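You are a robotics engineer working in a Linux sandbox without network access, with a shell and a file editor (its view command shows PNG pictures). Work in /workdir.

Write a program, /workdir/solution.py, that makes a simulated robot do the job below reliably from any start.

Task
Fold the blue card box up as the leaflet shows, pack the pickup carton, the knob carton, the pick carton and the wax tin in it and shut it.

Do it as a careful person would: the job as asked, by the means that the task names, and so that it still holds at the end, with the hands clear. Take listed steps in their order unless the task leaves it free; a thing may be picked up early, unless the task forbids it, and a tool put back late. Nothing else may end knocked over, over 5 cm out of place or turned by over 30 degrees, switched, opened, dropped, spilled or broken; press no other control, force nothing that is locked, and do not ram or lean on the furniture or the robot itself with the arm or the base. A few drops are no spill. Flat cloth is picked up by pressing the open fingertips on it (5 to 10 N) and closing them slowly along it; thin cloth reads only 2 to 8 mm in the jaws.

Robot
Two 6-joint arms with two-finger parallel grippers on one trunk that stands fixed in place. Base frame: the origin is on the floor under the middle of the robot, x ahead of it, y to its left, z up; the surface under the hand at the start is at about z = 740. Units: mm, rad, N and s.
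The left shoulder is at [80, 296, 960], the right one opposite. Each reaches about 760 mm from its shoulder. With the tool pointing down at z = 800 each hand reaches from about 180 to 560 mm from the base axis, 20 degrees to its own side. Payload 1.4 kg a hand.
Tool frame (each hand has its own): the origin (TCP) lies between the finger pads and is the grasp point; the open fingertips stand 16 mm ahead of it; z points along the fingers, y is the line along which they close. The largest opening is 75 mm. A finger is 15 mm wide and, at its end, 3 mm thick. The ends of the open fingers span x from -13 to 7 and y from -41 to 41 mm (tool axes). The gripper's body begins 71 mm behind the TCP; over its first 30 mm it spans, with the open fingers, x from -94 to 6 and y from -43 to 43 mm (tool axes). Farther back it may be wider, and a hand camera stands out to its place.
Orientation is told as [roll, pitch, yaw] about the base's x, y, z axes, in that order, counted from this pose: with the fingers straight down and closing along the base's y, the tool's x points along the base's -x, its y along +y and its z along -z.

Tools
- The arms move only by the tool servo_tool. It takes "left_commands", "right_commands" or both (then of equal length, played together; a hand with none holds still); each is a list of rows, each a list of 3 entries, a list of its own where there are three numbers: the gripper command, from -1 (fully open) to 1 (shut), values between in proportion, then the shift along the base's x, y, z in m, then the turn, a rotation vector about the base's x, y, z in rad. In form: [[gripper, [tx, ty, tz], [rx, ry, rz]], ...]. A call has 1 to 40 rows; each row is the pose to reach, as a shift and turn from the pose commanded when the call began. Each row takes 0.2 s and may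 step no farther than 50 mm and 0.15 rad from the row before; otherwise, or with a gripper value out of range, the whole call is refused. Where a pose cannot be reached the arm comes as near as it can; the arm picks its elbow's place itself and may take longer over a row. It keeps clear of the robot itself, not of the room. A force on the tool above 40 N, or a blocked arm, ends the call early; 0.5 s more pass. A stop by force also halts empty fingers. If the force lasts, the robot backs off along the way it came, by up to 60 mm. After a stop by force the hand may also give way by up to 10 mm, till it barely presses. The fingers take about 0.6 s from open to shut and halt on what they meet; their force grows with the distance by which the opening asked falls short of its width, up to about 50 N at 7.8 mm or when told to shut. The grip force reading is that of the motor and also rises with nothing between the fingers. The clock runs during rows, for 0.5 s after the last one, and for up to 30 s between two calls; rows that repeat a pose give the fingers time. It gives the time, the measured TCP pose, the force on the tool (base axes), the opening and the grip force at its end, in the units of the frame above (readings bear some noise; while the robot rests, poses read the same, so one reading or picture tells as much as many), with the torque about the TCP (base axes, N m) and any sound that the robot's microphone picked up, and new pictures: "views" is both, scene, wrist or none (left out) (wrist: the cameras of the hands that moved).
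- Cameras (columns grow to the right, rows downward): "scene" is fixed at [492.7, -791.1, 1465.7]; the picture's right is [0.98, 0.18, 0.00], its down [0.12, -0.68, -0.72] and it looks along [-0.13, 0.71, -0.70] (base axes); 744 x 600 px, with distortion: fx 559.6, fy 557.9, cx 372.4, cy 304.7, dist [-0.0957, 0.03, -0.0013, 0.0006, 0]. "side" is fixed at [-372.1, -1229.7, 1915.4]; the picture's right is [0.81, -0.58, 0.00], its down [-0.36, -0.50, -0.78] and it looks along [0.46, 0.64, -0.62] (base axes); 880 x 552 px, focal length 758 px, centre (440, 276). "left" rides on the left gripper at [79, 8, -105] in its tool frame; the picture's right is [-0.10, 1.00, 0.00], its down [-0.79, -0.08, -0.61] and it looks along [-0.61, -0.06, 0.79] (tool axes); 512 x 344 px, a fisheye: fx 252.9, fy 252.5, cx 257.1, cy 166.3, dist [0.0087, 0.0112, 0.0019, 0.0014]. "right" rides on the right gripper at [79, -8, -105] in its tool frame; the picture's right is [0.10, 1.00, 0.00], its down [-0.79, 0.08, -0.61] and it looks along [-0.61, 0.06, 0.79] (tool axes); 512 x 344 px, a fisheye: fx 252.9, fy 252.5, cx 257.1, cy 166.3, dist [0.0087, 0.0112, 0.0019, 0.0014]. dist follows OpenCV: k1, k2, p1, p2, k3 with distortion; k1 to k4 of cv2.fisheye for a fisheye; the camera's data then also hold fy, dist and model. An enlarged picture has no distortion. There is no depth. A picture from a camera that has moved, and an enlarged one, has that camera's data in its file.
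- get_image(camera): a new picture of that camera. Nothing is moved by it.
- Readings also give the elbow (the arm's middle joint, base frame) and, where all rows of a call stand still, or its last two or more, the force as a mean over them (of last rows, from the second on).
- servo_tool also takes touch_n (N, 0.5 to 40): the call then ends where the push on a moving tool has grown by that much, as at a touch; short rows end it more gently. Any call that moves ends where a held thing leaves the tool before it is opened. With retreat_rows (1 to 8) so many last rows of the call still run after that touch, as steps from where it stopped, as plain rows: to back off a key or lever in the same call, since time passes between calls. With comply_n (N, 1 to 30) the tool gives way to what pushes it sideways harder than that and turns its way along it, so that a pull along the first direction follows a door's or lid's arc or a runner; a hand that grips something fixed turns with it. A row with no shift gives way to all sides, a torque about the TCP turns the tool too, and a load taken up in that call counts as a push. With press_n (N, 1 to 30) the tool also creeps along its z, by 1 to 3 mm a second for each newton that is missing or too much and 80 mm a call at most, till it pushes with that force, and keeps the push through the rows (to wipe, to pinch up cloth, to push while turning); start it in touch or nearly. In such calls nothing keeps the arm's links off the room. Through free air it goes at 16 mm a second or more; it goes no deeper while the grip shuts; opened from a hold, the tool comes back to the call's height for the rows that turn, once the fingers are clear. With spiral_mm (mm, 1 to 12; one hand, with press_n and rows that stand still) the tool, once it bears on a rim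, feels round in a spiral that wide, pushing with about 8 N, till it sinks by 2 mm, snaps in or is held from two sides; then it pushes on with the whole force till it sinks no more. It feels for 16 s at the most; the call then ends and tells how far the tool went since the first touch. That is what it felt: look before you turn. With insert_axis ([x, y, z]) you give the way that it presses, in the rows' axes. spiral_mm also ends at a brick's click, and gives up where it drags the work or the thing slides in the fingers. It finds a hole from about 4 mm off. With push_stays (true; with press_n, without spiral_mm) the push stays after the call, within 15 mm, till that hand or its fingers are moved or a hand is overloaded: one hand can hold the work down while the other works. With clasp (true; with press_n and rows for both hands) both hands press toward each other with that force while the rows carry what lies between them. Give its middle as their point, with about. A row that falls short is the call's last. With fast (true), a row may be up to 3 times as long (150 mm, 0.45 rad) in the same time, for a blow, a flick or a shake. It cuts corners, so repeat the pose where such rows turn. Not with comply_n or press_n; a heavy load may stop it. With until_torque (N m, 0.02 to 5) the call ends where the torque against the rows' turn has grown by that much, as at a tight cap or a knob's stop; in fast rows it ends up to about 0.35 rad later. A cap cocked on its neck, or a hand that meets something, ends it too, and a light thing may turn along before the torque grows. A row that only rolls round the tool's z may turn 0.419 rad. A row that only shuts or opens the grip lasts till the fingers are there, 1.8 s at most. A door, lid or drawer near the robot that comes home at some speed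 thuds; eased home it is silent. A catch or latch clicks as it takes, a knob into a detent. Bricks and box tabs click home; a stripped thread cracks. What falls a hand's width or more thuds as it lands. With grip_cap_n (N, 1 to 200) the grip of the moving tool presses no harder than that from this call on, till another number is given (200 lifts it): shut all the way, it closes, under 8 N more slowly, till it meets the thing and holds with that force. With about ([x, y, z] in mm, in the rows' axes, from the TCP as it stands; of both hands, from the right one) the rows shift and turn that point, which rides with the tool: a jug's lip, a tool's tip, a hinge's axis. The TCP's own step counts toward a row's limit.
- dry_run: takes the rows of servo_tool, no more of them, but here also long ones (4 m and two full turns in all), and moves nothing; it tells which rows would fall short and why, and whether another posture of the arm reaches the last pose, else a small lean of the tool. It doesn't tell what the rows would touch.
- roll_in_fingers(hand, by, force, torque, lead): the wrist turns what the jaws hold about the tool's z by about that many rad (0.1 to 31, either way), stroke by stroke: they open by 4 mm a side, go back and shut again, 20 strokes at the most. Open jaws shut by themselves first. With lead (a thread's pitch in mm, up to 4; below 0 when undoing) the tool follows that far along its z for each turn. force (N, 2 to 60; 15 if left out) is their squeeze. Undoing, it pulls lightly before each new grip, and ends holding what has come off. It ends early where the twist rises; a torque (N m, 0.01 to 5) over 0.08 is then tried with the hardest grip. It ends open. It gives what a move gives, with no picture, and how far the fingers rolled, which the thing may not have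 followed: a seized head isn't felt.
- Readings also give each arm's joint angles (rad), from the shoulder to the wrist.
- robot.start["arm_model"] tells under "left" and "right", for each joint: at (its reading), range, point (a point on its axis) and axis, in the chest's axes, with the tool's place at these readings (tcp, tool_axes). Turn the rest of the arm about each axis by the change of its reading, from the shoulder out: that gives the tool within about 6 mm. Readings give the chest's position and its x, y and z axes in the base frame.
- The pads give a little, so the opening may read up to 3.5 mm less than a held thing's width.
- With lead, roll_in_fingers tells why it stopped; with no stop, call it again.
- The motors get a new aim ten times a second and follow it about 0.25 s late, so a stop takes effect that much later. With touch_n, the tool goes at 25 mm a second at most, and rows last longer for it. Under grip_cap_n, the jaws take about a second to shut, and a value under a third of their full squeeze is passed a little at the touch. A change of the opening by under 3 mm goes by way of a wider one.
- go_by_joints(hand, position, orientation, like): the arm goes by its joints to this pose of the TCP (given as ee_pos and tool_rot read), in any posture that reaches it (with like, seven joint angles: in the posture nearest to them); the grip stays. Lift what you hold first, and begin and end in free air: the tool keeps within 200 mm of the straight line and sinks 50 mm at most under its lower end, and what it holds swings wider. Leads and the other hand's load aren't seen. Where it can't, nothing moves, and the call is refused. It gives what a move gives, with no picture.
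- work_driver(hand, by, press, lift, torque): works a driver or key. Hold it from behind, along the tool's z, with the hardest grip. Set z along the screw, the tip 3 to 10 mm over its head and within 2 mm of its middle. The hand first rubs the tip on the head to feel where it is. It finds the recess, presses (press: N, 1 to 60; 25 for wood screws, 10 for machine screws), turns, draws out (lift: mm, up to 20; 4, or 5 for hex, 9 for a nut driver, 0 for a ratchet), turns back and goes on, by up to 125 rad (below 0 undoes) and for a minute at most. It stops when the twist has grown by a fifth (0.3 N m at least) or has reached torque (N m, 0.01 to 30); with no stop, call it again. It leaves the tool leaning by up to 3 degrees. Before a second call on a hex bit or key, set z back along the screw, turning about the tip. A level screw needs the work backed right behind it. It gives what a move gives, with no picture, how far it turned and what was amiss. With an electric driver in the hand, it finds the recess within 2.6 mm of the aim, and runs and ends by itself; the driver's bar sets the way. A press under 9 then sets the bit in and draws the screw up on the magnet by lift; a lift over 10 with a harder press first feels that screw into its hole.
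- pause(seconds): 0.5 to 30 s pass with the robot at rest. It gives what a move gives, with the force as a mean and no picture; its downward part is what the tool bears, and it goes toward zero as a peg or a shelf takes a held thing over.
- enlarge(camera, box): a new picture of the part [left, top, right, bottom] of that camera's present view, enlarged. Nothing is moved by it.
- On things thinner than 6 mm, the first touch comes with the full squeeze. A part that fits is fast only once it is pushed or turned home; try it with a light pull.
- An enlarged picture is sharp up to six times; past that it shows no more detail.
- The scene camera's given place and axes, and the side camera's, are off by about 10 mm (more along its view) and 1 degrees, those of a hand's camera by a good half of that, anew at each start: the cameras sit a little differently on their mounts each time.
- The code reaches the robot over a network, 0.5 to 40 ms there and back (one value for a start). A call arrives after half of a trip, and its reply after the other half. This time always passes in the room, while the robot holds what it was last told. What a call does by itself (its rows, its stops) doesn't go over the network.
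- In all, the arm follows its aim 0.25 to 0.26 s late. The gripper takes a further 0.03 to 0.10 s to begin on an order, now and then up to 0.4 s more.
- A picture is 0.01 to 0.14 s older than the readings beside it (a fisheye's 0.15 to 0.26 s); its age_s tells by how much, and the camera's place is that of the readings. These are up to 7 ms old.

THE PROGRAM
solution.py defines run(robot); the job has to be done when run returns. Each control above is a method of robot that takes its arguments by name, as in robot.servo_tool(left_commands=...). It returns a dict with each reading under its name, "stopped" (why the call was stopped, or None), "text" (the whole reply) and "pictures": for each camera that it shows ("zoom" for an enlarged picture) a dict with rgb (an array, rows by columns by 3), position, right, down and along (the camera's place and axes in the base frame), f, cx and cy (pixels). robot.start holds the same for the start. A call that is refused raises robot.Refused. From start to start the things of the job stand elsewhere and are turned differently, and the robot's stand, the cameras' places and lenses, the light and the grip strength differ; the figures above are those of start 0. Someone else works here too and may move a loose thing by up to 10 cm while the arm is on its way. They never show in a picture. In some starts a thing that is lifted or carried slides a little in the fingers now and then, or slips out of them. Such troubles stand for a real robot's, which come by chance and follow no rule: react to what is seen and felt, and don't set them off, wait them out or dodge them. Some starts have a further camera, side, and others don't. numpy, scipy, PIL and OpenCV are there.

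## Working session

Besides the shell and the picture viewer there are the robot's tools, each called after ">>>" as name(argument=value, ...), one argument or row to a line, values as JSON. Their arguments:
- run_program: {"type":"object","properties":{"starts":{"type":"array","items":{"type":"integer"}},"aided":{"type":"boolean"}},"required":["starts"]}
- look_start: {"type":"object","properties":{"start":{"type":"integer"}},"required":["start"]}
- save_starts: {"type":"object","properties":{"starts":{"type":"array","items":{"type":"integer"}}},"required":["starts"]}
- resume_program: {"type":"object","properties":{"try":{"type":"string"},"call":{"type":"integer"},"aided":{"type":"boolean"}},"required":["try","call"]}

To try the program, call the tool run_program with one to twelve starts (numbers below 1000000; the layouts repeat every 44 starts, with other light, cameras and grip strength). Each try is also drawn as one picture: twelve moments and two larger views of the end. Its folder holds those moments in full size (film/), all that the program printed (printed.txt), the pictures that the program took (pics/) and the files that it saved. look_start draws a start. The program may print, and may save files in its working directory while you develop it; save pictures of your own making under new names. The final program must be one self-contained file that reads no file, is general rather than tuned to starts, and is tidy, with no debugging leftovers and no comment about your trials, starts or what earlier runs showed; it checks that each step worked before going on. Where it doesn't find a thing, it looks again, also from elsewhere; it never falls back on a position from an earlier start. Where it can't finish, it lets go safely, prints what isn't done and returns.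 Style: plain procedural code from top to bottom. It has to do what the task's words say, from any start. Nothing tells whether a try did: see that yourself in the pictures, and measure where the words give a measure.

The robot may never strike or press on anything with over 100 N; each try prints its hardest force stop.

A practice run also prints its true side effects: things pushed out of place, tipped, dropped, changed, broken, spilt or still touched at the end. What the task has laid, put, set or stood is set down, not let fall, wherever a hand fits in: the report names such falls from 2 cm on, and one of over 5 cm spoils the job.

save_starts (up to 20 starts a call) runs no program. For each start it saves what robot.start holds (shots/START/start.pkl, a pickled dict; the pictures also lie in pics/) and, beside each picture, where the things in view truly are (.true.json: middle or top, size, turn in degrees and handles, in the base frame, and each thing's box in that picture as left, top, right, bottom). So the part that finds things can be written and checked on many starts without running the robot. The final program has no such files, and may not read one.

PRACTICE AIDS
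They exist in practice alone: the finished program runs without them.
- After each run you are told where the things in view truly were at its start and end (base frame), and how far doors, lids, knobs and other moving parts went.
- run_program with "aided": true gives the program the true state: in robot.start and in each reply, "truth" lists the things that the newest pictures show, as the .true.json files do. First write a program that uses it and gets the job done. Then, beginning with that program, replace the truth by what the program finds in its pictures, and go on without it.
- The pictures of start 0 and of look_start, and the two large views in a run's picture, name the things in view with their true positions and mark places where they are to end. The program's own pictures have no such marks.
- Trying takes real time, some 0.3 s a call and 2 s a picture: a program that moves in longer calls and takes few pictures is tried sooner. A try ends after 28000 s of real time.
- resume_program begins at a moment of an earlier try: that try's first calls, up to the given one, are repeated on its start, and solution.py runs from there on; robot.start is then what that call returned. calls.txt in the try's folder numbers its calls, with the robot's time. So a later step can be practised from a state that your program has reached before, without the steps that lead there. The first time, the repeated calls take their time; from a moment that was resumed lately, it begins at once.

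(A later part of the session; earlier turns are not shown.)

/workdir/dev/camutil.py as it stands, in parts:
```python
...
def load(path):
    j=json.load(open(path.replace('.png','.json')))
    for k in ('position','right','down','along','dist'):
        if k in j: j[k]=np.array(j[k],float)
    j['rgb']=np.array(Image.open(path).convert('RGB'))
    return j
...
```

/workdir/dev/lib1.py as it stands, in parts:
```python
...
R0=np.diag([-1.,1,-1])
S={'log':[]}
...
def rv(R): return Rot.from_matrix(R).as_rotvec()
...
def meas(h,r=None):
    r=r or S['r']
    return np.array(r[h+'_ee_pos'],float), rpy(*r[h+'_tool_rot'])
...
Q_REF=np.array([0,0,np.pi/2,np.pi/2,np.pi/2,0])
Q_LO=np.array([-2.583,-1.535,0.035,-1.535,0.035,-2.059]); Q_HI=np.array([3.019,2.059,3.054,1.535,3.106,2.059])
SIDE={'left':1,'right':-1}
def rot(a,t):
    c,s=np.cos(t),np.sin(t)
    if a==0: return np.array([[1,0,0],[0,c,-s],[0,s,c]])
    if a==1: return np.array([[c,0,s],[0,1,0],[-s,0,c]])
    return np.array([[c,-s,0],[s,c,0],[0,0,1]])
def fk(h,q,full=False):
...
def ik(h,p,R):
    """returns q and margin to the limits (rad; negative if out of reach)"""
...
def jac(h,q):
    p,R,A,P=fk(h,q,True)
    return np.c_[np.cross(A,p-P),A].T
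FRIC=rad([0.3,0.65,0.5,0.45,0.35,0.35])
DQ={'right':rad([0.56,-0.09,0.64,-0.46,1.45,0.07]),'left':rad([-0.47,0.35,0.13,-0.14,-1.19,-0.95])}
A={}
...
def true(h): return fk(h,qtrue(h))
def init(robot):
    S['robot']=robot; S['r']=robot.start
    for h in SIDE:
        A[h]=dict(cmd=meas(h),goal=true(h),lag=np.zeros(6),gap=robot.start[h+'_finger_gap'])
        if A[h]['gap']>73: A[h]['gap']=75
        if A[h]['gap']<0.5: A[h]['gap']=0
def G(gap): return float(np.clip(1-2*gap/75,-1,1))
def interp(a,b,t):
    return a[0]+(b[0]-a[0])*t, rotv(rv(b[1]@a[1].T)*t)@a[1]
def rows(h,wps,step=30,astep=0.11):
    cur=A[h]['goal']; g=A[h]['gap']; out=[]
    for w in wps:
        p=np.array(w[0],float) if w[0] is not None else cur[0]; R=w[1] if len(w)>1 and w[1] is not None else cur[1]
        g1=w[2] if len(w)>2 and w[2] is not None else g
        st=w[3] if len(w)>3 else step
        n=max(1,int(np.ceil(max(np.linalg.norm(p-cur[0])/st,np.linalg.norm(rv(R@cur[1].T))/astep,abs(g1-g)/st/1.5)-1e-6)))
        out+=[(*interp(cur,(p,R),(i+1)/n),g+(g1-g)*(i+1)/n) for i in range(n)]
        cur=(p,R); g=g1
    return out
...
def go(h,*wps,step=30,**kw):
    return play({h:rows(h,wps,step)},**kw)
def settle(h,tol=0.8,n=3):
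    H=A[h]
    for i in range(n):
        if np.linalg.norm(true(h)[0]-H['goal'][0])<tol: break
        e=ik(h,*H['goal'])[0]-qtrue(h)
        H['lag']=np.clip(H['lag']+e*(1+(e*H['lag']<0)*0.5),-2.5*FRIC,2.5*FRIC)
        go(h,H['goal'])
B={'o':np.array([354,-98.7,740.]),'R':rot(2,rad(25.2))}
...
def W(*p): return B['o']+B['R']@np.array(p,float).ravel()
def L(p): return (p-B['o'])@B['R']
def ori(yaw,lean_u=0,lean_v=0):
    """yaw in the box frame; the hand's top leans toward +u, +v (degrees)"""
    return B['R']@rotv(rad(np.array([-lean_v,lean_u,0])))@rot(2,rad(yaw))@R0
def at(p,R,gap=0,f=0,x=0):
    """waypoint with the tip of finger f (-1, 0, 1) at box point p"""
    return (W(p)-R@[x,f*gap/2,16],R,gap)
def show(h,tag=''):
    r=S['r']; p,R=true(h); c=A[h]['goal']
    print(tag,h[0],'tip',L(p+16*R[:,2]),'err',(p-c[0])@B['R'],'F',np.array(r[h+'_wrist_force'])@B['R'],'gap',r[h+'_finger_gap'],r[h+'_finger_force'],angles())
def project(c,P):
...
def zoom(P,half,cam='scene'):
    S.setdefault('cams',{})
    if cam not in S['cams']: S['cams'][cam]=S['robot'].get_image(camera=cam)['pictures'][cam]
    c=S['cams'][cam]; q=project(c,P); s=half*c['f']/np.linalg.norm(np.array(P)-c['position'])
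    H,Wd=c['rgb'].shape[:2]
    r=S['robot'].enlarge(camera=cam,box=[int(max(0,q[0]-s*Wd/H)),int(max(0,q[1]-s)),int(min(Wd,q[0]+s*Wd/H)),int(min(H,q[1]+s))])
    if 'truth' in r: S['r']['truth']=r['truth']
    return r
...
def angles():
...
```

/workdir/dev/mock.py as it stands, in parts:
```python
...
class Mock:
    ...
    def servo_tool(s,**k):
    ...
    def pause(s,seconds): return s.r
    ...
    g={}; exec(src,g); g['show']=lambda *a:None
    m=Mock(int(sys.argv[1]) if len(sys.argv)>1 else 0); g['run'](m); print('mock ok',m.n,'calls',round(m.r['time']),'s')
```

```bash
cd /workdir; d=$(ls -d runs/* | tail -1); python3 -c "
import pickle,re,collections
D=pickle.load(open('$d/d.pkl','rb'))
C=collections.Counter(re.sub(r'[-\d.]+','#',t)[:170] for _,_,t in D)
for k,v in C.most_common(14): print(v,k)
"
```

```text
120 every row is in reach
19 right hand would fall short: row #, #, #, #, #, #, #, #, #, #, #, #, #, #, #, # (row #: the arm would meet the other arm; short by # mm and # rad; another posture of the 
18 right hand would fall short: row #, #, #, #, #, #, #, #, # (row #: the arm would meet the other arm; short by # mm and # rad; another posture of the arm reaches the last 
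18 right hand would fall short: row #, #, #, #, #, #, #, #, #, # (row #: the arm would meet the other arm; short by # mm and # rad; another posture of the arm reaches the la
17 right hand would fall short: row #, #, #, #, #, #, #, #, #, #, #, #, #, #, # (row #: the arm would meet the other arm; short by # mm and # rad; another posture of the arm
17 right hand would fall short: row #, #, #, #, #, #, #, #, #, #, # (row #: the arm would meet the other arm; short by # mm and # rad; another posture of the arm reaches the
17 right hand would fall short: row #, #, #, # (row #: the arm would meet the other arm; short by # mm and # rad; another posture of the arm reaches the last pose)
16 right hand would fall short: row #, #, #, #, #, #, #, #, #, #, #, #, #, # (row #: the arm would meet the other arm; short by # mm and # rad; another posture of the arm re
15 right hand would fall short: row #, #, #, #, #, #, # (row #: the arm would meet the other arm; short by # mm and # rad; another posture of the arm reaches the last pose)
14 right hand would fall short: row #, #, #, #, #, #, #, # (row #: the arm would meet the other arm; short by # mm and # rad; another posture of the arm reaches the last pos
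14 right hand would fall short: row #, #, # (row #: the arm would meet the other arm; short by # mm and # rad; another posture of the arm reaches the last pose)
13 right hand would fall short: row #, #, #, #, #, #, #, #, #, #, #, #, # (row #: the arm would meet the other arm; short by # mm and # rad; another posture of the arm reach
12 right hand would fall short: row #, #, #, #, #, #, #, #, #, #, #, # (row #: the arm would meet the other arm; short by # mm and # rad; another posture of the arm reaches 
12 right hand would fall short: row #, #, #, #, # (row #: the arm would meet the other arm; short by # mm and # rad; another posture of the arm reaches the last pose)
```

```bash
cd /workdir; cat > /tmp/c.py <<'E'
exec(open('dev/lib1.py').read())
import re,collections
from scipy.optimize import least_squares
D=pickle.load(open('runs/010_start0/d.pkl','rb'))
print(collections.Counter(m for _,_,t in D for m in re.findall(r'\(row \d+: ([^;]*)',t)))
def frames(h,q):
    s=SIDE[h]; d=np.asarray(q)-Q_REF
    R1=rot(2,-s*d[0]); P2=np.array([60,300.*s,960])+R1@[20,0,0]
    R2=R1@rot(1,d[1]); P3=P2+R2@[0,0,264]
    R3=R2@rot(1,d[2]); P4=P3+R3@[245,0,60]
    R4=R3@rot(1,d[3]); P5=P4+R4@[0,0,-74]
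    R5=R4@rot(0,s*d[4]); R6=R5@rot(2,s*d[5])
    return [(P2,R2),(P3,R3),(P4,R4),(P5,R5),(P5+R6@[-44,0,-166.3],R6@R0)]
# frame, centre, radius, finger sign
SP=[(1,(60,0,60),35,0),(1,(130,0,60),35,0),(1,(190,0,60),35,0),(2,(0,0,0),42,0),(2,(65,0,-74),38,0),(2,(55,0,-25),30,0),(3,(0,0,5),38,0),(3,(0,0,-45),34,0),
 (4,(-44,0,-105),36,0),(4,(88,0,-116),22,0),(4,(40,0,-116),12,0)]
for s in(-1,1):
    SP+=[(4,(-10,30*s,-78),24,0),(4,(-78,30*s,-78),24,0),(4,(0,2*s,8),9,s),(4,(-8,5*s,-18),15,s),(4,(-10,10*s,-48),20,s),(4,(-45,10*s,-48),20,s),(4,(-80,10*s,-60),16,s)]
FI=np.array([a[0] for a in SP]);C0=np.array([a[1] for a in SP],float);r0=np.array([a[2] for a in SP],float);FS=np.array([a[3] for a in SP])
X=[];Y=[];body=[]
def fr(h,pose):
    F=frames(h,ik(h,*pose)[0]); return np.array([F[i][0] for i in FI]),np.array([F[i][1] for i in FI])
for P,g,t in D:
    m=re.search(r'\(row (\d+): ([^;]*)',t)
    if len(P)==1:
        h=list(P)[0]
        if m: body.append((h,P[h][int(m.group(1))-1],g,m.group(2)))
        continue
    if m and ('other arm' not in m.group(2) or 'left hand' in t): continue
    k=int(m.group(1))-1 if m else 40
    for kk,y in ((k-1,0),(k,1)):
        if kk<40: X.append((*fr('left',P['left'][kk]),*fr('right',P['right'][kk]),g)); Y.append(y)
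Y=np.array(Y); PL,RL,PR,RR,GG=[np.array([x[i] for x in X]) for i in range(5)]
def clear(C,r):
    c=C[None]+(GG[:,None]*FS/2)[...,None]*[0,1,0]
    a=PL+np.einsum('nkij,nkj->nki',RL,c); b=PR+np.einsum('nkij,nkj->nki',RR,c)
    return (np.linalg.norm(a[:,:,None]-b[:,None],axis=-1)-r[:,None]-r).reshape(len(a),-1).min(1)
d=clear(C0,r0); print('init hit',np.percentile(d[Y==1],[0,5,50,95,100]),'free',np.percentile(d[Y==0],[0,5,50]))
n=len(r0)
def f(z):
    d=clear(C0+z[:3*n].reshape(-1,3),r0+z[3*n:4*n]+z[-1]); return np.r_[np.where(Y==1,np.maximum(d,0),np.minimum(d,0)),z[:-1]*0.2]
z=least_squares(f,np.zeros(4*n+1),loss='soft_l1',f_scale=3,max_nfev=25).x
C=C0+z[:3*n].reshape(-1,3); r=r0+z[3*n:4*n]+z[-1]; d=clear(C,r)
print('fit hit',np.percentile(d[Y==1],[0,5,50,95,99,100]),'free',np.percentile(d[Y==0],[0,5,50]),z[-1])
print([(int(a),*[int(round(x)) for x in c],int(round(b)),int(s)) for a,c,b,s in zip(FI,C,r,FS)])
pickle.dump((FI,C,r,FS),open('dev/spheres.pkl','wb'))
for h,(p,R),g,why in body[:14]:
    P,Q=fr(h,(p,R)); c=P+np.einsum('kij,kj->ki',Q,C+(g*FS/2)[:,None]*[0,1,0]); k=np.argmin(np.where(c[:,2]-r<920,c[:,0]-r,999)); print(why,p,k,c[k],round(c[k,0]-r[k]))
E
python3 /tmp/c.py
```

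```text
Counter({'the arm would meet the other arm': 307, "the arm would meet the robot's body": 79})
init hit [-43.5 -32.1 -14.5   8.9  17.7] free [-40.5 -29.3  -6.1]
fit hit [-27.2 -12.6  -3.7   2.8   7.3  10. ] free [-22.6  -2.4   4. ] -11.564634638459399
[(1, 60, 0, 60, 23, 0), (1, 132, 6, 56, 31, 0), (1, 190, 0, 60, 23, 0), (2, 5, -1, -6, 49, 0), (2, 72, -4, -80, 31, 0), (2, 69, -4, -46, 28, 0), (3, -8, -3, 4, 28, 0), (3, 5, 4, -37, 23, 0), (4, -40, 3, -108, 11, 0), (4, 86, -3, -122, 9, 0), (4, 39, 1, -113, 0, 0), (4, -5, -30, -81, 5, 0), (4, -84, -50, -74, 6, 0), (4, 0, -2, 8, -3, -1), (4, -6, -4, -19, 2, -1), (4, -8, -12, -52, 3, -1), (4, -42, -5, -50, 2, -1), (4, -95, -1, -83, 9, -1), (4, 13, 47, -65, 14, 0), (4, -75, 57, -65, 9, 0), (4, -2, 1, 1, 4, 1), (4, -6, 16, -8, 1, 1), (4, -17, 24, -52, 3, 1), (4, -28, 12, -35, 9, 1), (4, -89, 16, -56, 2, 1)]
the arm would meet the robot's body [202.5 381.9 818.7] 18 [162.4 389.1 888.7] 148
the arm would meet the robot's body [137.2 366.  873.8] 21 [ 90.4 377.3 899. ] 89
the arm would meet the robot's body [196.4  -0.9 867.9] 18 [130.1  15.5 911.5] 116
the arm would meet the robot's body [242.4 -73.1 795.4] 3 [194.4 119.1 908.1] 146
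the arm would meet the robot's body [230.9 -37.7 809.1] 19 [146.4 -25.4 884.8] 137
the arm would meet the robot's body [ 206.9 -155.5  842.6] 23 [ 160.5 -159.2  890.2] 152
the arm would meet the robot's body [207.6 -59.2 808.2] 12 [ 177.3 -131.3  903.4] 172
the arm would meet the robot's body [231.   94.3 804.2] 15 [179.1  72.7 848.7] 176
the arm would meet the robot's body [ 179.4 -202.8  827.9] 20 [ 180.3 -201.8  825.6] 176
the arm would meet the robot's body [177.7   6.  833.6] 18 [179.1  52.5 899.9] 165
the arm would meet the robot's body [203.4 250.7 849.2] 11 [170.5 211.2 918.7] 166
the arm would meet the robot's body [219.6 152.1 839.1] 12 [163.7  53.3 887.1] 158
the arm would meet the robot's body [264.8  43.7 815.9] 9 [147.4 -26.1 877.2] 138
the arm would meet the robot's body [197.3 -47.3 806.6] 9 [185.6  65.8 904. ] 176
```

```bash
cd /workdir; cat > dev/coll.py <<'E'
def frames(h,q):
    s=SIDE[h]; d=np.asarray(q)-Q_REF
    R1=rot(2,-s*d[0]); P2=np.array([60,300.*s,960])+R1@[20,0,0]
    R2=R1@rot(1,d[1]); P3=P2+R2@[0,0,264]
    R3=R2@rot(1,d[2]); P4=P3+R3@[245,0,60]
    R4=R3@rot(1,d[3]); P5=P4+R4@[0,0,-74]
    R5=R4@rot(0,s*d[4]); R6=R5@rot(2,s*d[5])
    return [(P2,R2),(P3,R3),(P4,R4),(P5,R5),(P5+R6@[-44,0,-166.3],R6@R0)]
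E
cat > /tmp/c.py <<'E'
exec(open('dev/lib1.py').read()); exec(open('dev/coll.py').read())
import re
from scipy.optimize import least_squares
from scipy.special import logsumexp
D=pickle.load(open('runs/010_start0/d.pkl','rb'))
SP=[(1,(60,0,60),30,0),(1,(130,0,60),30,0),(1,(190,0,60),28,0),(2,(0,15,0),36,0),(2,(0,-15,0),36,0),(2,(72,0,-74),33,0),(2,(55,0,-30),28,0),(3,(0,0,5),32,0),(3,(0,0,-45),30,0),
 (4,(-44,0,-105),28,0),(4,(88,0,-118),16,0),(4,(40,0,-116),6,0)]
for s in(-1,1):
    SP+=[(4,(-4,36*s,-78),12,0),(4,(-84,36*s,-78),12,0),(4,(0,2*s,10),6,s),(4,(-6,5*s,-18),10,s),(4,(-4,12*s,-55),12,s),(4,(-45,10*s,-50),12,s),(4,(-86,10*s,-60),10,s)]
FI=np.array([a[0] for a in SP]);C0=np.array([a[1] for a in SP],float);r0=np.array([a[2] for a in SP],float);FS=np.array([a[3] for a in SP])
X=[];Y=[]
def fr(h,pose):
    F=frames(h,ik(h,*pose)[0]); return np.array([F[i][0] for i in FI]),np.array([F[i][1] for i in FI])
for P,g,t in D:
    m=re.search(r'\(row (\d+): ([^;]*)',t)
    if len(P)==1: continue
    if m and ('other arm' not in m.group(2) or 'left hand' in t): continue
    k=int(m.group(1))-1 if m else 40
    for kk,y in ((k-1,0),(k,1)):
        if kk<40: X.append((*fr('left',P['left'][kk]),*fr('right',P['right'][kk]),75)); Y.append(y)
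Y=np.array(Y); PL,RL,PR,RR,GG=[np.array([x[i] for x in X]) for i in range(5)]
def clear(C,r):
    c=C[None]+(GG[:,None]*FS/2)[...,None]*[0,1,0]
    a=PL+np.einsum('nkij,nkj->nki',RL,c); b=PR+np.einsum('nkij,nkj->nki',RR,c)
    return (np.linalg.norm(a[:,:,None]-b[:,None],axis=-1)-r[:,None]-r).reshape(len(a),-1).min(1)
d=clear(C0,r0); print('init hit',np.percentile(d[Y==1],[0,5,50,95,100]),'free',np.percentile(d[Y==0],[0,5,50]))
n=len(r0)
def f(z):
    d=clear(C0+z[:3*n].reshape(-1,3),r0+z[3*n:4*n])-z[-1]; return np.r_[np.where(Y==1,np.maximum(d,0),np.minimum(d,0)),z[:-1]*0.25]
z=least_squares(f,np.zeros(4*n+1),max_nfev=25).x
C=C0+z[:3*n].reshape(-1,3); r=r0+z[3*n:4*n]; d=clear(C,r)
print('fit hit',np.percentile(d[Y==1],[0,5,50,95,99,100]),'free',np.percentile(d[Y==0],[0,5,50]),z[-1])
print([(int(a),*[int(round(x)) for x in c],int(round(b)),int(s)) for a,c,b,s in zip(FI,C,r,FS)])
pickle.dump((FI,C,r,FS),open('dev/spheres.pkl','wb'))
E
python3 /tmp/c.py
```

```text
init hit [-32.1 -19.1  -6.5   6.7  19.9] free [-35.5 -13.3   0.3]
fit hit [-26.9 -19.4 -10.9  -4.7  -1.2   0.5] free [-13.1  -9.8  -4.1] -7.472067413701401
[(1, 60, 0, 60, 30, 0), (1, 131, -1, 55, 36, 0), (1, 190, 0, 60, 28, 0), (2, 4, 13, -2, 41, 0), (2, 1, -17, -1, 38, 0), (2, 71, -4, -79, 36, 0), (2, 67, -2, -48, 33, 0), (3, -10, -5, 2, 35, 0), (3, 0, -1, -26, 31, 0), (4, -37, 16, -103, 19, 0), (4, 86, -2, -124, 12, 0), (4, 41, 0, -116, 5, 0), (4, -5, -35, -79, 9, 0), (4, -90, -43, -81, 8, 0), (4, 0, -2, 10, 6, -1), (4, -6, -5, -21, 6, -1), (4, -6, -22, -56, 5, -1), (4, -48, -13, -48, 10, -1), (4, -81, -15, -58, 12, -1), (4, -7, 28, -81, 12, 0), (4, -85, 35, -82, 7, 0), (4, -4, -7, 8, 13, 1), (4, 8, 12, -26, 10, 1), (4, -2, 22, -58, 12, 1), (4, -36, 18, -52, 10, 1), (4, -78, 16, -62, 15, 1)]
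```

```bash
cd /workdir; cat >> dev/coll.py <<'E'
FI,SC,SR,FS=pickle.load(open('/workdir/dev/spheres.pkl','rb'))
def balls(h,pose):
    F=frames(h,ik(h,*pose)[0]); c=SC+(37.5*FS)[:,None]*[0,1,0]
    return np.array([F[i][0]+F[i][1]@x for i,x in zip(FI,c)])
def clearance(l,r):
    return (np.linalg.norm(balls('left',l)[:,None]-balls('right',r),axis=-1)-SR[:,None]-SR).min()
def body_clear(h,pose):
    b=balls(h,pose); d=np.maximum(np.maximum([-200,-480,845]-b,b-[160,480,905]),0)
    return (np.linalg.norm(d,axis=1)-SR).min()
E
python3 - <<'E'
s=open('/workdir/dev/mock.py').read()
s=s[:s.index("    m=Mock(")]+'''    m=Mock(int(sys.argv[1]) if len(sys.argv)>1 else 0)
    try: g['run'](m); print('mock ok',m.n,'calls',round(m.r['time']),'s')
    except SystemExit: print('mock FAILED at call',m.n+1)
    k={}; exec(open('/workdir/dev/lib1.py').read()+open('/workdir/dev/coll.py').read(),k)
    bad={}
    for n,P,_ in m.traj:
        c=k['clearance'](P['left'],P['right']); b=min(k['body_clear'](h,P[h]) for h in P)
        if c<6 or b<10: o=bad.get(n,(99,99)); bad[n]=(min(o[0],round(c)),min(o[1],round(b)))
    print('tight (call: arms, body)',bad)
'''
open('/workdir/dev/mock.py','w').write(s)
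E
cat > dev/e3.py <<'E'
def run(robot):
    init(robot); h='right'; v=-30
    def RR(z): return ori(-75,-6-max(0,z)*0.1)
    go(h,at((0,-60,130),ori(-30,-10)),at((166,v,20),RR(0)))
    RL=ori(-100,-10,38)
    go('left',at((-20,60,80),RL),at((-20,60,10),RL)); settle('left'); go('left',at((-20,60,-22),RL),step=8); show('left')
    go(h,at((166,v,8),RR(0))); settle(h); show(h,'above'); 
    go(h,at((166,v,-2),RR(0)),step=5);  zoom(W(125,0,25),60,'side'); show(h,'down')
    for u,z in ((155,-2),(138,-2),(138,4),(138,12),(136,22),(128,35),(112,42),(98,42),(85,38)):
        go(h,at((u,v,z),RR(z)),step=4); zoom(W(125,0,25),60,'side'); show(h,(u,z))
    go(h,at((150,v,42),RR(60)),step=8); zoom(W(125,0,25),60,'side'); show(h,'back')
    S['r']=robot.pause(seconds=10); show(h,'10s')
E
cat dev/lib1.py dev/e3.py > solution.py; python3 dev/mock.py
sed -i 's/ori(-75,-6-max(0,z)\*0.1)/ori(90,-3-max(0,z)*0.1)/; s/ori(-30,-10)/ori(45,-10)/; s/,60,.side.)/,60)/g' dev/e3.py; cat dev/lib1.py dev/e3.py > solution.py; python3 dev/mock.py
```

```text
mock ok 21 calls 28 s
tight (call: arms, body) {}
mock ok 21 calls 29 s
tight (call: arms, body) {20: (0, 18), 21: (4, 18)}
```

```bash
cd /workdir; sed -i 's/RL=ori(-100,-10,38)/RL=ori(-100,-10,45)/; s/-20,60,/-25,65,/g' dev/e3.py; cat dev/lib1.py dev/e3.py > solution.py; python3 dev/mock.py
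```

```text
mock ok 21 calls 29 s
tight (call: arms, body) {6: (82, -6), 7: (81, -6), 8: (87, -6), 9: (84, -6), 10: (85, -6), 11: (81, -6), 12: (73, -6), 13: (57, -6), 14: (58, -6), 15: (56, -6), 16: (53, -6), 17: (44, -6), 18: (29, -6), 19: (16, -6), 20: (3, -6), 21: (9, -6)}
```

>>> run_program(
  starts=[0],
  aided=true,
)

```text
start 0: the program ran to its end; ended at 41 s after 34 calls; force stops 0; side effects: order box is still touched; picture: runs/011_start0/film.png
truly, at the start (base frame, mm): blue card box middle [354.0, -99.0, 741.0], turned -155.0 degrees; pickup carton middle [388.0, 181.0, 753.0], turned -76.0 degrees; blue card box inside top [355.0, -100.0, 743.0], turned -155.0 degrees; knob carton middle [244.0, 146.0, 752.0], turned -35.0 degrees; pick carton middle [293.0, 256.0, 749.0], turned 123.0 degrees; wax tin middle [518.0, 220.0, 749.0], turned 92.0 degrees; blue card box right front ear middle [192.0, -56.0, 741.0], turned to -0.0 degrees (shut 90.0, open 0.0); blue card box right side middle [238.0, -153.0, 741.0], turned to -0.0 degrees (shut 90.0, open 0.0); blue card box front wall middle [308.0, -1.0, 741.0], turned to -0.0 degrees (shut 90.0, open 0.0); blue card box wall top middle [295.0, 26.0, 741.0], turned to 0.0 degrees (shut 90.0, open 0.0); new roller middle [338.0, 360.0, 758.0], turned -70.0 degrees; blue card box inner wall middle [283.0, 53.0, 741.0], turned to 0.0 degrees (shut 90.0, open 0.0); blue card box right back ear middle [284.0, -250.0, 741.0], turned to 0.0 degrees (shut 90.0, open 0.0); blue card box back wall middle [400.0, -196.0, 741.0], turned to -0.0 degrees (shut 90.0, open 0.0); crank middle [353.0, 485.0, 805.0], turned -90.0 degrees; blue card box left front ear middle [424.0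, 53.0, 741.0], turned to -0.0 degrees (shut 90.0, open 0.0)
truly, at the end (base frame, mm): blue card box middle [352.0, -101.0, 741.0], turned -155.0 degrees; pickup carton middle [388.0, 181.0, 753.0], turned -76.0 degrees; blue card box inside top [352.0, -102.0, 743.0], turned -155.0 degrees; knob carton middle [244.0, 146.0, 752.0], turned -35.0 degrees; pick carton middle [293.0, 256.0, 749.0], turned 123.0 degrees; wax tin middle [518.0, 220.0, 749.0], turned 92.0 degrees; blue card box front wall middle [306.0, -2.0, 741.0], turned to 0.0 degrees (shut 90.0, open 0.0); blue card box left side middle [468.0, -47.0, 742.0], turned to 1.2 degrees (shut 90.0, open 0.0); blue card box wall top middle [294.0, 25.0, 742.0], turned to -0.0 degrees (shut 90.0, open 0.0); blue card box left back ear middle [513.0, -145.0, 742.0], turned to -0.0 degrees (shut 90.0, open 0.0); blue card box right side middle [235.0, -154.0, 742.0], turned to 0.0 degrees (shut 90.0, open 0.0); blue card box inner wall middle [281.0, 52.0, 742.0], turned to -0.0 degrees (shut 90.0, open 0.0); blue card box right front ear middle [190.0, -57.0, 742.0], turned to 0.0 degrees (shut 90.0, open 0.0); blue card box left front ear middle [423.0, 51.0, 742.0], turned to -0.0 degrees (shut 90.0, open 0.0); blue card box back wall middle [397.0, -199.0, 741.0], turned to 0.0 degrees (shut 90.0, open 0.0); blue card box right back ear middle [280.0, -252.0, 742.0], turned to 0.0 degrees (shut 90.0, open 0.0)
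truly, parts that move: blue card box right front ear turns from 90 (shut) to 0 (open) degrees: -0 at the start, -0 to -0 on the way, 0 at the end; blue card box right side turns from 90 (shut) to 0 (open) degrees: -0 at the start, -0 to -0 on the way, 0 at the end; blue card box front wall turns from 90 (shut) to 0 (open) degrees: -0 at the start, -0 to -0 on the way, 0 at the end; blue card box wall top turns from 90 (shut) to 0 (open) degrees: 0 at the start, 0 to 0 on the way, -0 at the end; blue card box inner wall turns from 90 (shut) to 0 (open) degrees: 0 at the start, 0 to 0 on the way, -0 at the end; blue card box right back ear turns from 90 (shut) to 0 (open) degrees: 0 at the start, 0 to 0 on the way, 0 at the end; blue card box back wall turns from 90 (shut) to 0 (open) degrees: -0 at the start, -0 to -0 on the way, 0 at the end; blue card box left front ear turns from 90 (shut) to 0 (open) degrees: -0 at the start, -0 to -0 on the way, -0 at the end
 l tip [-22.1  35.2   7.1] err [  2.8 -28.5  27.5] F [-0.8  2.6  7.1] gap 0.0 38.5 | 
above r tip [167.8 -30.3   9.6] err [ 1.8 -0.2  1.6] F [ 7.6  1.4 -0.6] gap 0.0 38.8 | 
down r tip [166.9 -30.5   0.4] err [ 0.8 -0.5  2.4] F [9.4 1.3 3.3] gap 0.0 39.2 | 
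(155, -2) r tip [163.6 -28.6   1. ] err [8.1 1.4 3. ] F [10.5  1.5 -0.8] gap 0.0 38.8 | 
(138, -2) r tip [154.4 -28.    1.3] err [15.5  2.   3.2] F [ 8.9  0.2 -1.6] gap 0.0 39.4 | 
(138, 4) r tip [152.1 -29.4   3.7] err [13.4  0.7 -0.4] F [ 8.   0.2 -2.7] gap 0.0 38.4 | box[-2. -0.  1.] -0 t0 S+2
(138, 12) r tip [140.9 -31.1   8.8] err [ 2.8 -1.  -3.3] F [ 6.3  0.1 -1.5] gap 0.0 38.2 | box[-3. -1.  1.] -0 t0 S+1
(136, 22) r tip [136.2 -30.4  19.6] err [ 0.3 -0.3 -2.3] F [ 6.6  0.8 -1.6] gap 0.0 38.4 | box[-3. -1.  1.] -0 t0 S+1
(128, 35) r tip [127.1 -30.4  32.1] err [-0.8 -0.3 -2.9] F [ 9.   1.1 -1.6] gap 0.0 38.7 | box[-3. -1.  1.] -0 t0 S+1
(112, 42) r tip [111.9 -29.7  39.6] err [ 0.   0.4 -2.4] F [ 6.2 -0.3 -0.9] gap 0.0 38.2 | box[-3. -1.  1.] -0 t0 S+1
(98, 42) r tip [ 97.  -29.6  40.5] err [-0.9  0.5 -1.5] F [ 5.1 -0.5 -1.2] gap 0.0 38.4 | box[-3. -1.  1.] -0 t0 S+1
(85, 38) r tip [ 84.9 -29.6  36.6] err [-0.1  0.4 -1.4] F [ 3.   0.7 -1.2] gap 0.0 38.5 | box[-3. -1.  1.] -0 t0 S+1
back r tip [149.4 -32.1  43.1] err [-0.5 -2.   1.1] F [-10.1  -1.    0. ] gap 0.0 38.6 | box[-3. -1.  1.] -0 t0 S+1
10s r tip [150.2 -32.4  43.4] err [ 0.2 -2.3  1.4] F [-6.  -0.1  0.3] gap 0.0 38.1 | box[-3. -1.  1.] -0 t0 S+1
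```

```bash
cd /workdir; python3 dev/mont.py last '*zoom' 6 300 0.7
```

```text
/workdir/runs/011_start0 11
```

View /tmp/m.png

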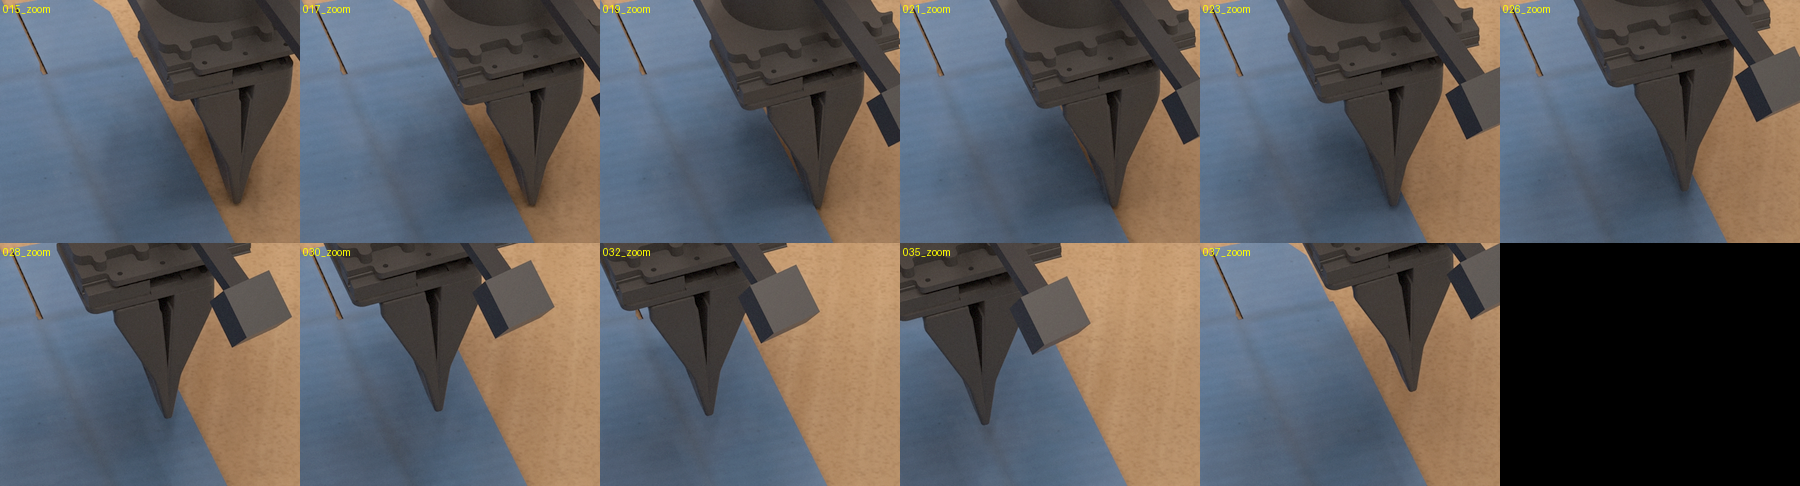

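```bash
cd /workdir; python3 - <<'E'
s=open('dev/lib1.py').read()
a=s.index('def rows('); b=s.index('def go(')
s=s[:a]+'''KP=np.array([75,65,80,35,12,10.])
def rows(h,wps,step=30,astep=0.11):
    """waypoint: (p,R,gap,wrench,step); wrench = force (base) and torque about the TCP that the hand exerts"""
    cur=A[h]['goal']; g=A[h]['gap']; f=A[h].get('wr',np.zeros(6)); out=[]
    for w in wps:
        w=list(w)+[None]*5
        p=np.array(w[0],float) if w[0] is not None else cur[0]; R=w[1] if w[1] is not None else cur[1]
        g1=w[2] if w[2] is not None else g
        f1=w[3] if w[3] is not None else np.zeros(6)
        st=w[4] or step
        n=max(1,int(np.ceil(max(np.linalg.norm(p-cur[0])/st,np.linalg.norm(rv(R@cur[1].T))/min(astep,st/60),abs(g1-g)/max(st*1.5,6.5),np.linalg.norm((f1-f)[:3])/4)-1e-6)))
        m=max(1,min(n,int(abs(g1-g)/3.2)))
        out+=[(*interp(cur,(p,R),(i+1)/n),g+(g1-g)*np.ceil((i+1)/n*m-1e-9)/m,f+(f1-f)*(i+1)/n) for i in range(n)]
        cur=(p,R); g=g1; f=f1
    return out
def play(seq,**kw):
    n=max(len(v) for v in seq.values())
    seq={h:v+[v[-1]]*(n-len(v)) for h,v in seq.items()}
    for i in range(0,n,40):
        a={}
        for h,v in seq.items():
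            H=A[h]; p0,Q0=H['cmd']; out=[]; qp=ik(h,*H['goal'])[0]
            for p,R,g,f in v[i:i+40]:
                q,m=ik(h,p,R)
                H['lag']=np.clip(H['lag']+1.5*(q-qp),np.minimum(-FRIC,H['lag']),np.maximum(FRIC,H['lag'])); qp=q
                qc=q-DQ[h]+H['lag']+jac(h,q).T@f/1000/KP
                m=min(m,(qc-Q_LO).min(),(Q_HI-qc).min())
                if m<0.005: print('LIMIT',h,p,np.degrees(qc),round(m,2)); raise SystemExit
                c=fk(h,qc)
                out.append([G(g),((c[0]-p0)/1000).tolist(),rv(c[1]@Q0.T).tolist()])
            H.update(cmd=c,goal=(p,R),gap=g,wr=f); a[h+'_commands']=out
        k=dict(kw)
        if i+40<n: k.pop('views',None)
        r=S['robot'].servo_tool(**a,**k); S['r']=r
        extra=[l for l in r['text'].split('\\n') if not l.startswith(('time','left_','right_','chest','left joints','right joints','truth'))]
        if extra: print('TEXT',' / '.join(extra)[:300])
        if r['stopped']:
            print('STOP',r['stopped'])
            for h in seq: A[h].update(cmd=meas(h),goal=true(h),lag=np.zeros(6))
            break
    return r
'''+s[b:]
s=s.replace('''def at(p,R,gap=0,f=0,x=0):
    """waypoint with the tip of finger f (-1, 0, 1) at box point p"""
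    return (W(p)-R@[x,f*gap/2,16],R,gap)''','''def at(p,R,gap=0,f=0,x=0,F=(0,0,0),ff=None,step=None):
    """waypoint with the tip of finger f (-1, 0, 1) at box point p, pushing with F (box axes) at finger ff"""
    F=B['R']@np.array(F,float); ff=f if ff is None else ff
    return (W(p)-R@[x,f*gap/2,16],R,gap,np.r_[F,np.cross(R@[x,ff*gap/2,16],F)],step)''')
s=s.replace('''print(tag,h[0],'tip',L(p+16*R[:,2]),'err',(p-c[0])@B['R'],'F',np.array(r[h+'_wrist_force'])@B['R'],'gap',r[h+'_finger_gap'],r[h+'_finger_force'],angles())''',
'''g=r[h+'_finger_gap']
    tips=[L(p+R@[0,s*g/2,16]) for s in ((-1,1) if g>1 else (0,))]
    print(tag,h[0],*tips,'e',(p-c[0])@B['R'],'g',g,r[h+'_finger_force'],angles())''')
open('dev/lib1.py','w').write(s)
E
cat > dev/e3.py <<'E'
def run(robot):
    init(robot); h='right'; Z=W(130,0,15)
    R=ori(90,3.5); g=72; v=0
    go(h,at((0,-60,130),ori(45,-10)),at((163,v,20),R,g,-1),at((163,v,6),R,g,-1)); settle(h); zoom(Z,45); show(h,'above')
    go(h,at((161,v,0),R,g,-1,F=(0,0,-1.5)),at((152,v,0),R,g,-1,F=(-1,0,-1.5)),step=3); zoom(Z,45); show(h,'push')
    p=L(true(h)[0]+true(h)[1]@[0,g/2,16]); u=p[0]
    go(h,at((u,v,3),ori(90,2.5),g,1,F=(0,0,-14),ff=0.6),step=3); zoom(Z,45); show(h,'press')
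    g=66
    go(h,at((u+3,v,3),ori(90,2.5),g,1,F=(0,0,-14),ff=0.7),step=3); zoom(Z,45); show(h,'sq')
    for a,g,du in ((-2,66,3),(-8,62.5,6),(-20,59,8),(-35,55.5,10)):
        go(h,at((u+du,v,3),ori(90,a),g,1,F=(0,0,-14)),step=1.5); zoom(Z,45); show(h,a)
    go(h,at((u+10,v,3),ori(90,-30),75,1,F=(0,0,-5)),step=3); zoom(Z,45); show(h,'open')
    go(h,at((u+10,v,60),ori(90,-30),75,1),step=10); show(h,'up')
    S['r']=robot.pause(seconds=10); show(h,'10s')
E
cat dev/lib1.py dev/e3.py > solution.py; python3 dev/mock.py
```

```text
mock ok 13 calls 21 s
tight (call: arms, body) {}
```

>>> run_program(
  starts=[0],
  aided=true,
)

```text
start 0: the program ran to its end; ended at 33 s after 24 calls; force stops 0; side effects: none; picture: runs/012_start0/film.png
truly, at the start (base frame, mm): blue card box middle [354.0, -99.0, 741.0], turned -155.0 degrees; pickup carton middle [388.0, 181.0, 753.0], turned -76.0 degrees; blue card box inside top [355.0, -100.0, 743.0], turned -155.0 degrees; knob carton middle [244.0, 146.0, 752.0], turned -35.0 degrees; pick carton middle [293.0, 256.0, 749.0], turned 123.0 degrees; wax tin middle [518.0, 220.0, 749.0], turned 92.0 degrees; blue card box right front ear middle [192.0, -56.0, 741.0], turned to -0.0 degrees (shut 90.0, open 0.0); blue card box right side middle [238.0, -153.0, 741.0], turned to -0.0 degrees (shut 90.0, open 0.0); blue card box front wall middle [308.0, -1.0, 741.0], turned to -0.0 degrees (shut 90.0, open 0.0); blue card box wall top middle [295.0, 26.0, 741.0], turned to 0.0 degrees (shut 90.0, open 0.0); new roller middle [338.0, 360.0, 758.0], turned -70.0 degrees; blue card box inner wall middle [283.0, 53.0, 741.0], turned to 0.0 degrees (shut 90.0, open 0.0); blue card box right back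 ear middle [284.0, -250.0, 741.0], turned to 0.0 degrees (shut 90.0, open 0.0); blue card box back wall middle [400.0, -196.0, 741.0], turned to -0.0 degrees (shut 90.0, open 0.0); crank middle [353.0, 485.0, 805.0], turned -90.0 degrees; blue card box left front ear middle [424.0, 53.0, 741.0], turned to -0.0 degrees (shut 90.0, open 0.0)
truly, at the end (base frame, mm): blue card box middle [357.0, -97.0, 741.0], turned -155.0 degrees; pickup carton middle [388.0, 181.0, 753.0], turned -76.0 degrees; blue card box inside top [357.0, -99.0, 743.0], turned -155.0 degrees; knob carton middle [244.0, 146.0, 752.0], turned -35.0 degrees; pick carton middle [293.0, 256.0, 749.0], turned 123.0 degrees; wax tin middle [518.0, 220.0, 749.0], turned 92.0 degrees; blue card box left side middle [473.0, -43.0, 742.0], turned to 0.1 degrees (shut 90.0, open 0.0); blue card box left back ear middle [518.0, -140.0, 742.0], turned to 0.1 degrees (shut 90.0, open 0.0); blue card box left front ear middle [427.0, 55.0, 742.0], turned to 0.0 degrees (shut 90.0, open 0.0); blue card box back wall middle [402.0, -195.0, 742.0], turned to 0.0 degrees (shut 90.0, open 0.0); blue card box front wall middle [311.0, 1.0, 742.0], turned to 0.0 degrees (shut 90.0, open 0.0); blue card box wall top middle [298.0, 28.0, 742.0], turned to -0.0 degrees (shut 90.0, open 0.0); blue card box inner wall middle [286.0, 55.0, 742.0], turned to -0.0 degrees (shut 90.0, open 0.0); blue card box left lid wing middle [554.0, -242.0, 742.0], turned to 0.0 degrees (shut 90.0, open 0.0); box leaflet middle [710.0, -131.0, 873.0], turned -94.0 degrees; blue card box lid middle [446.0, -288.0, 742.0], turned to -0.0 degrees (shut 90.0, open 0.0)
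truly, parts that move: blue card box right front ear turns from 90 (shut) to 0 (open) degrees: -0 at the start, -0 to -0 on the way, -0 at the end; blue card box right side turns from 90 (shut) to 0 (open) degrees: -0 at the start, -0 to -0 on the way, 0 at the end; blue card box front wall turns from 90 (shut) to 0 (open) degrees: -0 at the start, -0 to -0 on the way, 0 at the end; blue card box wall top turns from 90 (shut) to 0 (open) degrees: 0 at the start, 0 to 0 on the way, -0 at the end; blue card box inner wall turns from 90 (shut) to 0 (open) degrees: 0 at the start, 0 to 0 on the way, -0 at the end; blue card box right back ear turns from 90 (shut) to 0 (open) degrees: 0 at the start, 0 to 0 on the way, 0 at the end; blue card box back wall turns from 90 (shut) to 0 (open) degrees: -0 at the start, -0 to 0.1 on the way, 0 at the end; blue card box left front ear turns from 90 (shut) to 0 (open) degrees: -0 at the start, -0 to -0 on the way, 0 at the end
above r [163.7  -0.4   6.9] [91.8 -0.6 11.3] e [ 0.7 -0.5  0.9] g 72.1 0.0 | 
push r [159.3   1.7   0.7] [87.3  1.4  3.1] e [ 6.8  1.5 -0.3] g 72.1 0.2 | 
press r [159.8   1.6  -2.4] [88.1  1.5  0.8] e [ 0.7  1.5 -2.2] g 71.8 0.0 | 
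sq r [159.    1.5  -2.5] [92.8  1.4 -0.1] e [ 2.5  1.4 -2.9] g 66.3 2.2 | 
-2 r [158.2   2.    2.8] [92.5  2.   0.6] e [ 2.   2.  -2.5] g 65.7 0.1 | 
-8 r [154.5   1.2   8.8] [92.6  1.2  0.7] e [-0.5  1.2 -2.6] g 62.4 0.0 | 
-20 r [147.7  -0.2  21.6] [92.1  0.1  1.7] e [-3.1  0.1 -1.4] g 59.1 0.0 | box[1. 0. 1.] -0 t0
-35 r [136.6  -0.4  33.7] [92.   0.   2.6] e [-5.7  0.1 -0.7] g 54.4 0.0 | box[1. 0. 1.] -0 t0
open r [160.6  -0.6  40.6] [95.7 -0.3  3.5] e [-1.6 -0.5  0.3] g 74.8 0.0 | box[3. 0. 1.] -0 t0
up r [161.3  -0.9  95.7] [96.1 -0.8 58.6] e [-1.  -0.9 -1.5] g 75.0 0.0 | box[3. 0. 1.] -0 t0
10s r [161.9  -1.2  96.9] [96.7 -1.  59.7] e [-0.5 -1.2 -0.4] g 75.0 0.1 | box[3. 0. 1.] -0 t0
```

```bash
cd /workdir; python3 dev/mont.py last '*zoom' 5 360 0.7
```

```text
/workdir/runs/012_start0 9
```

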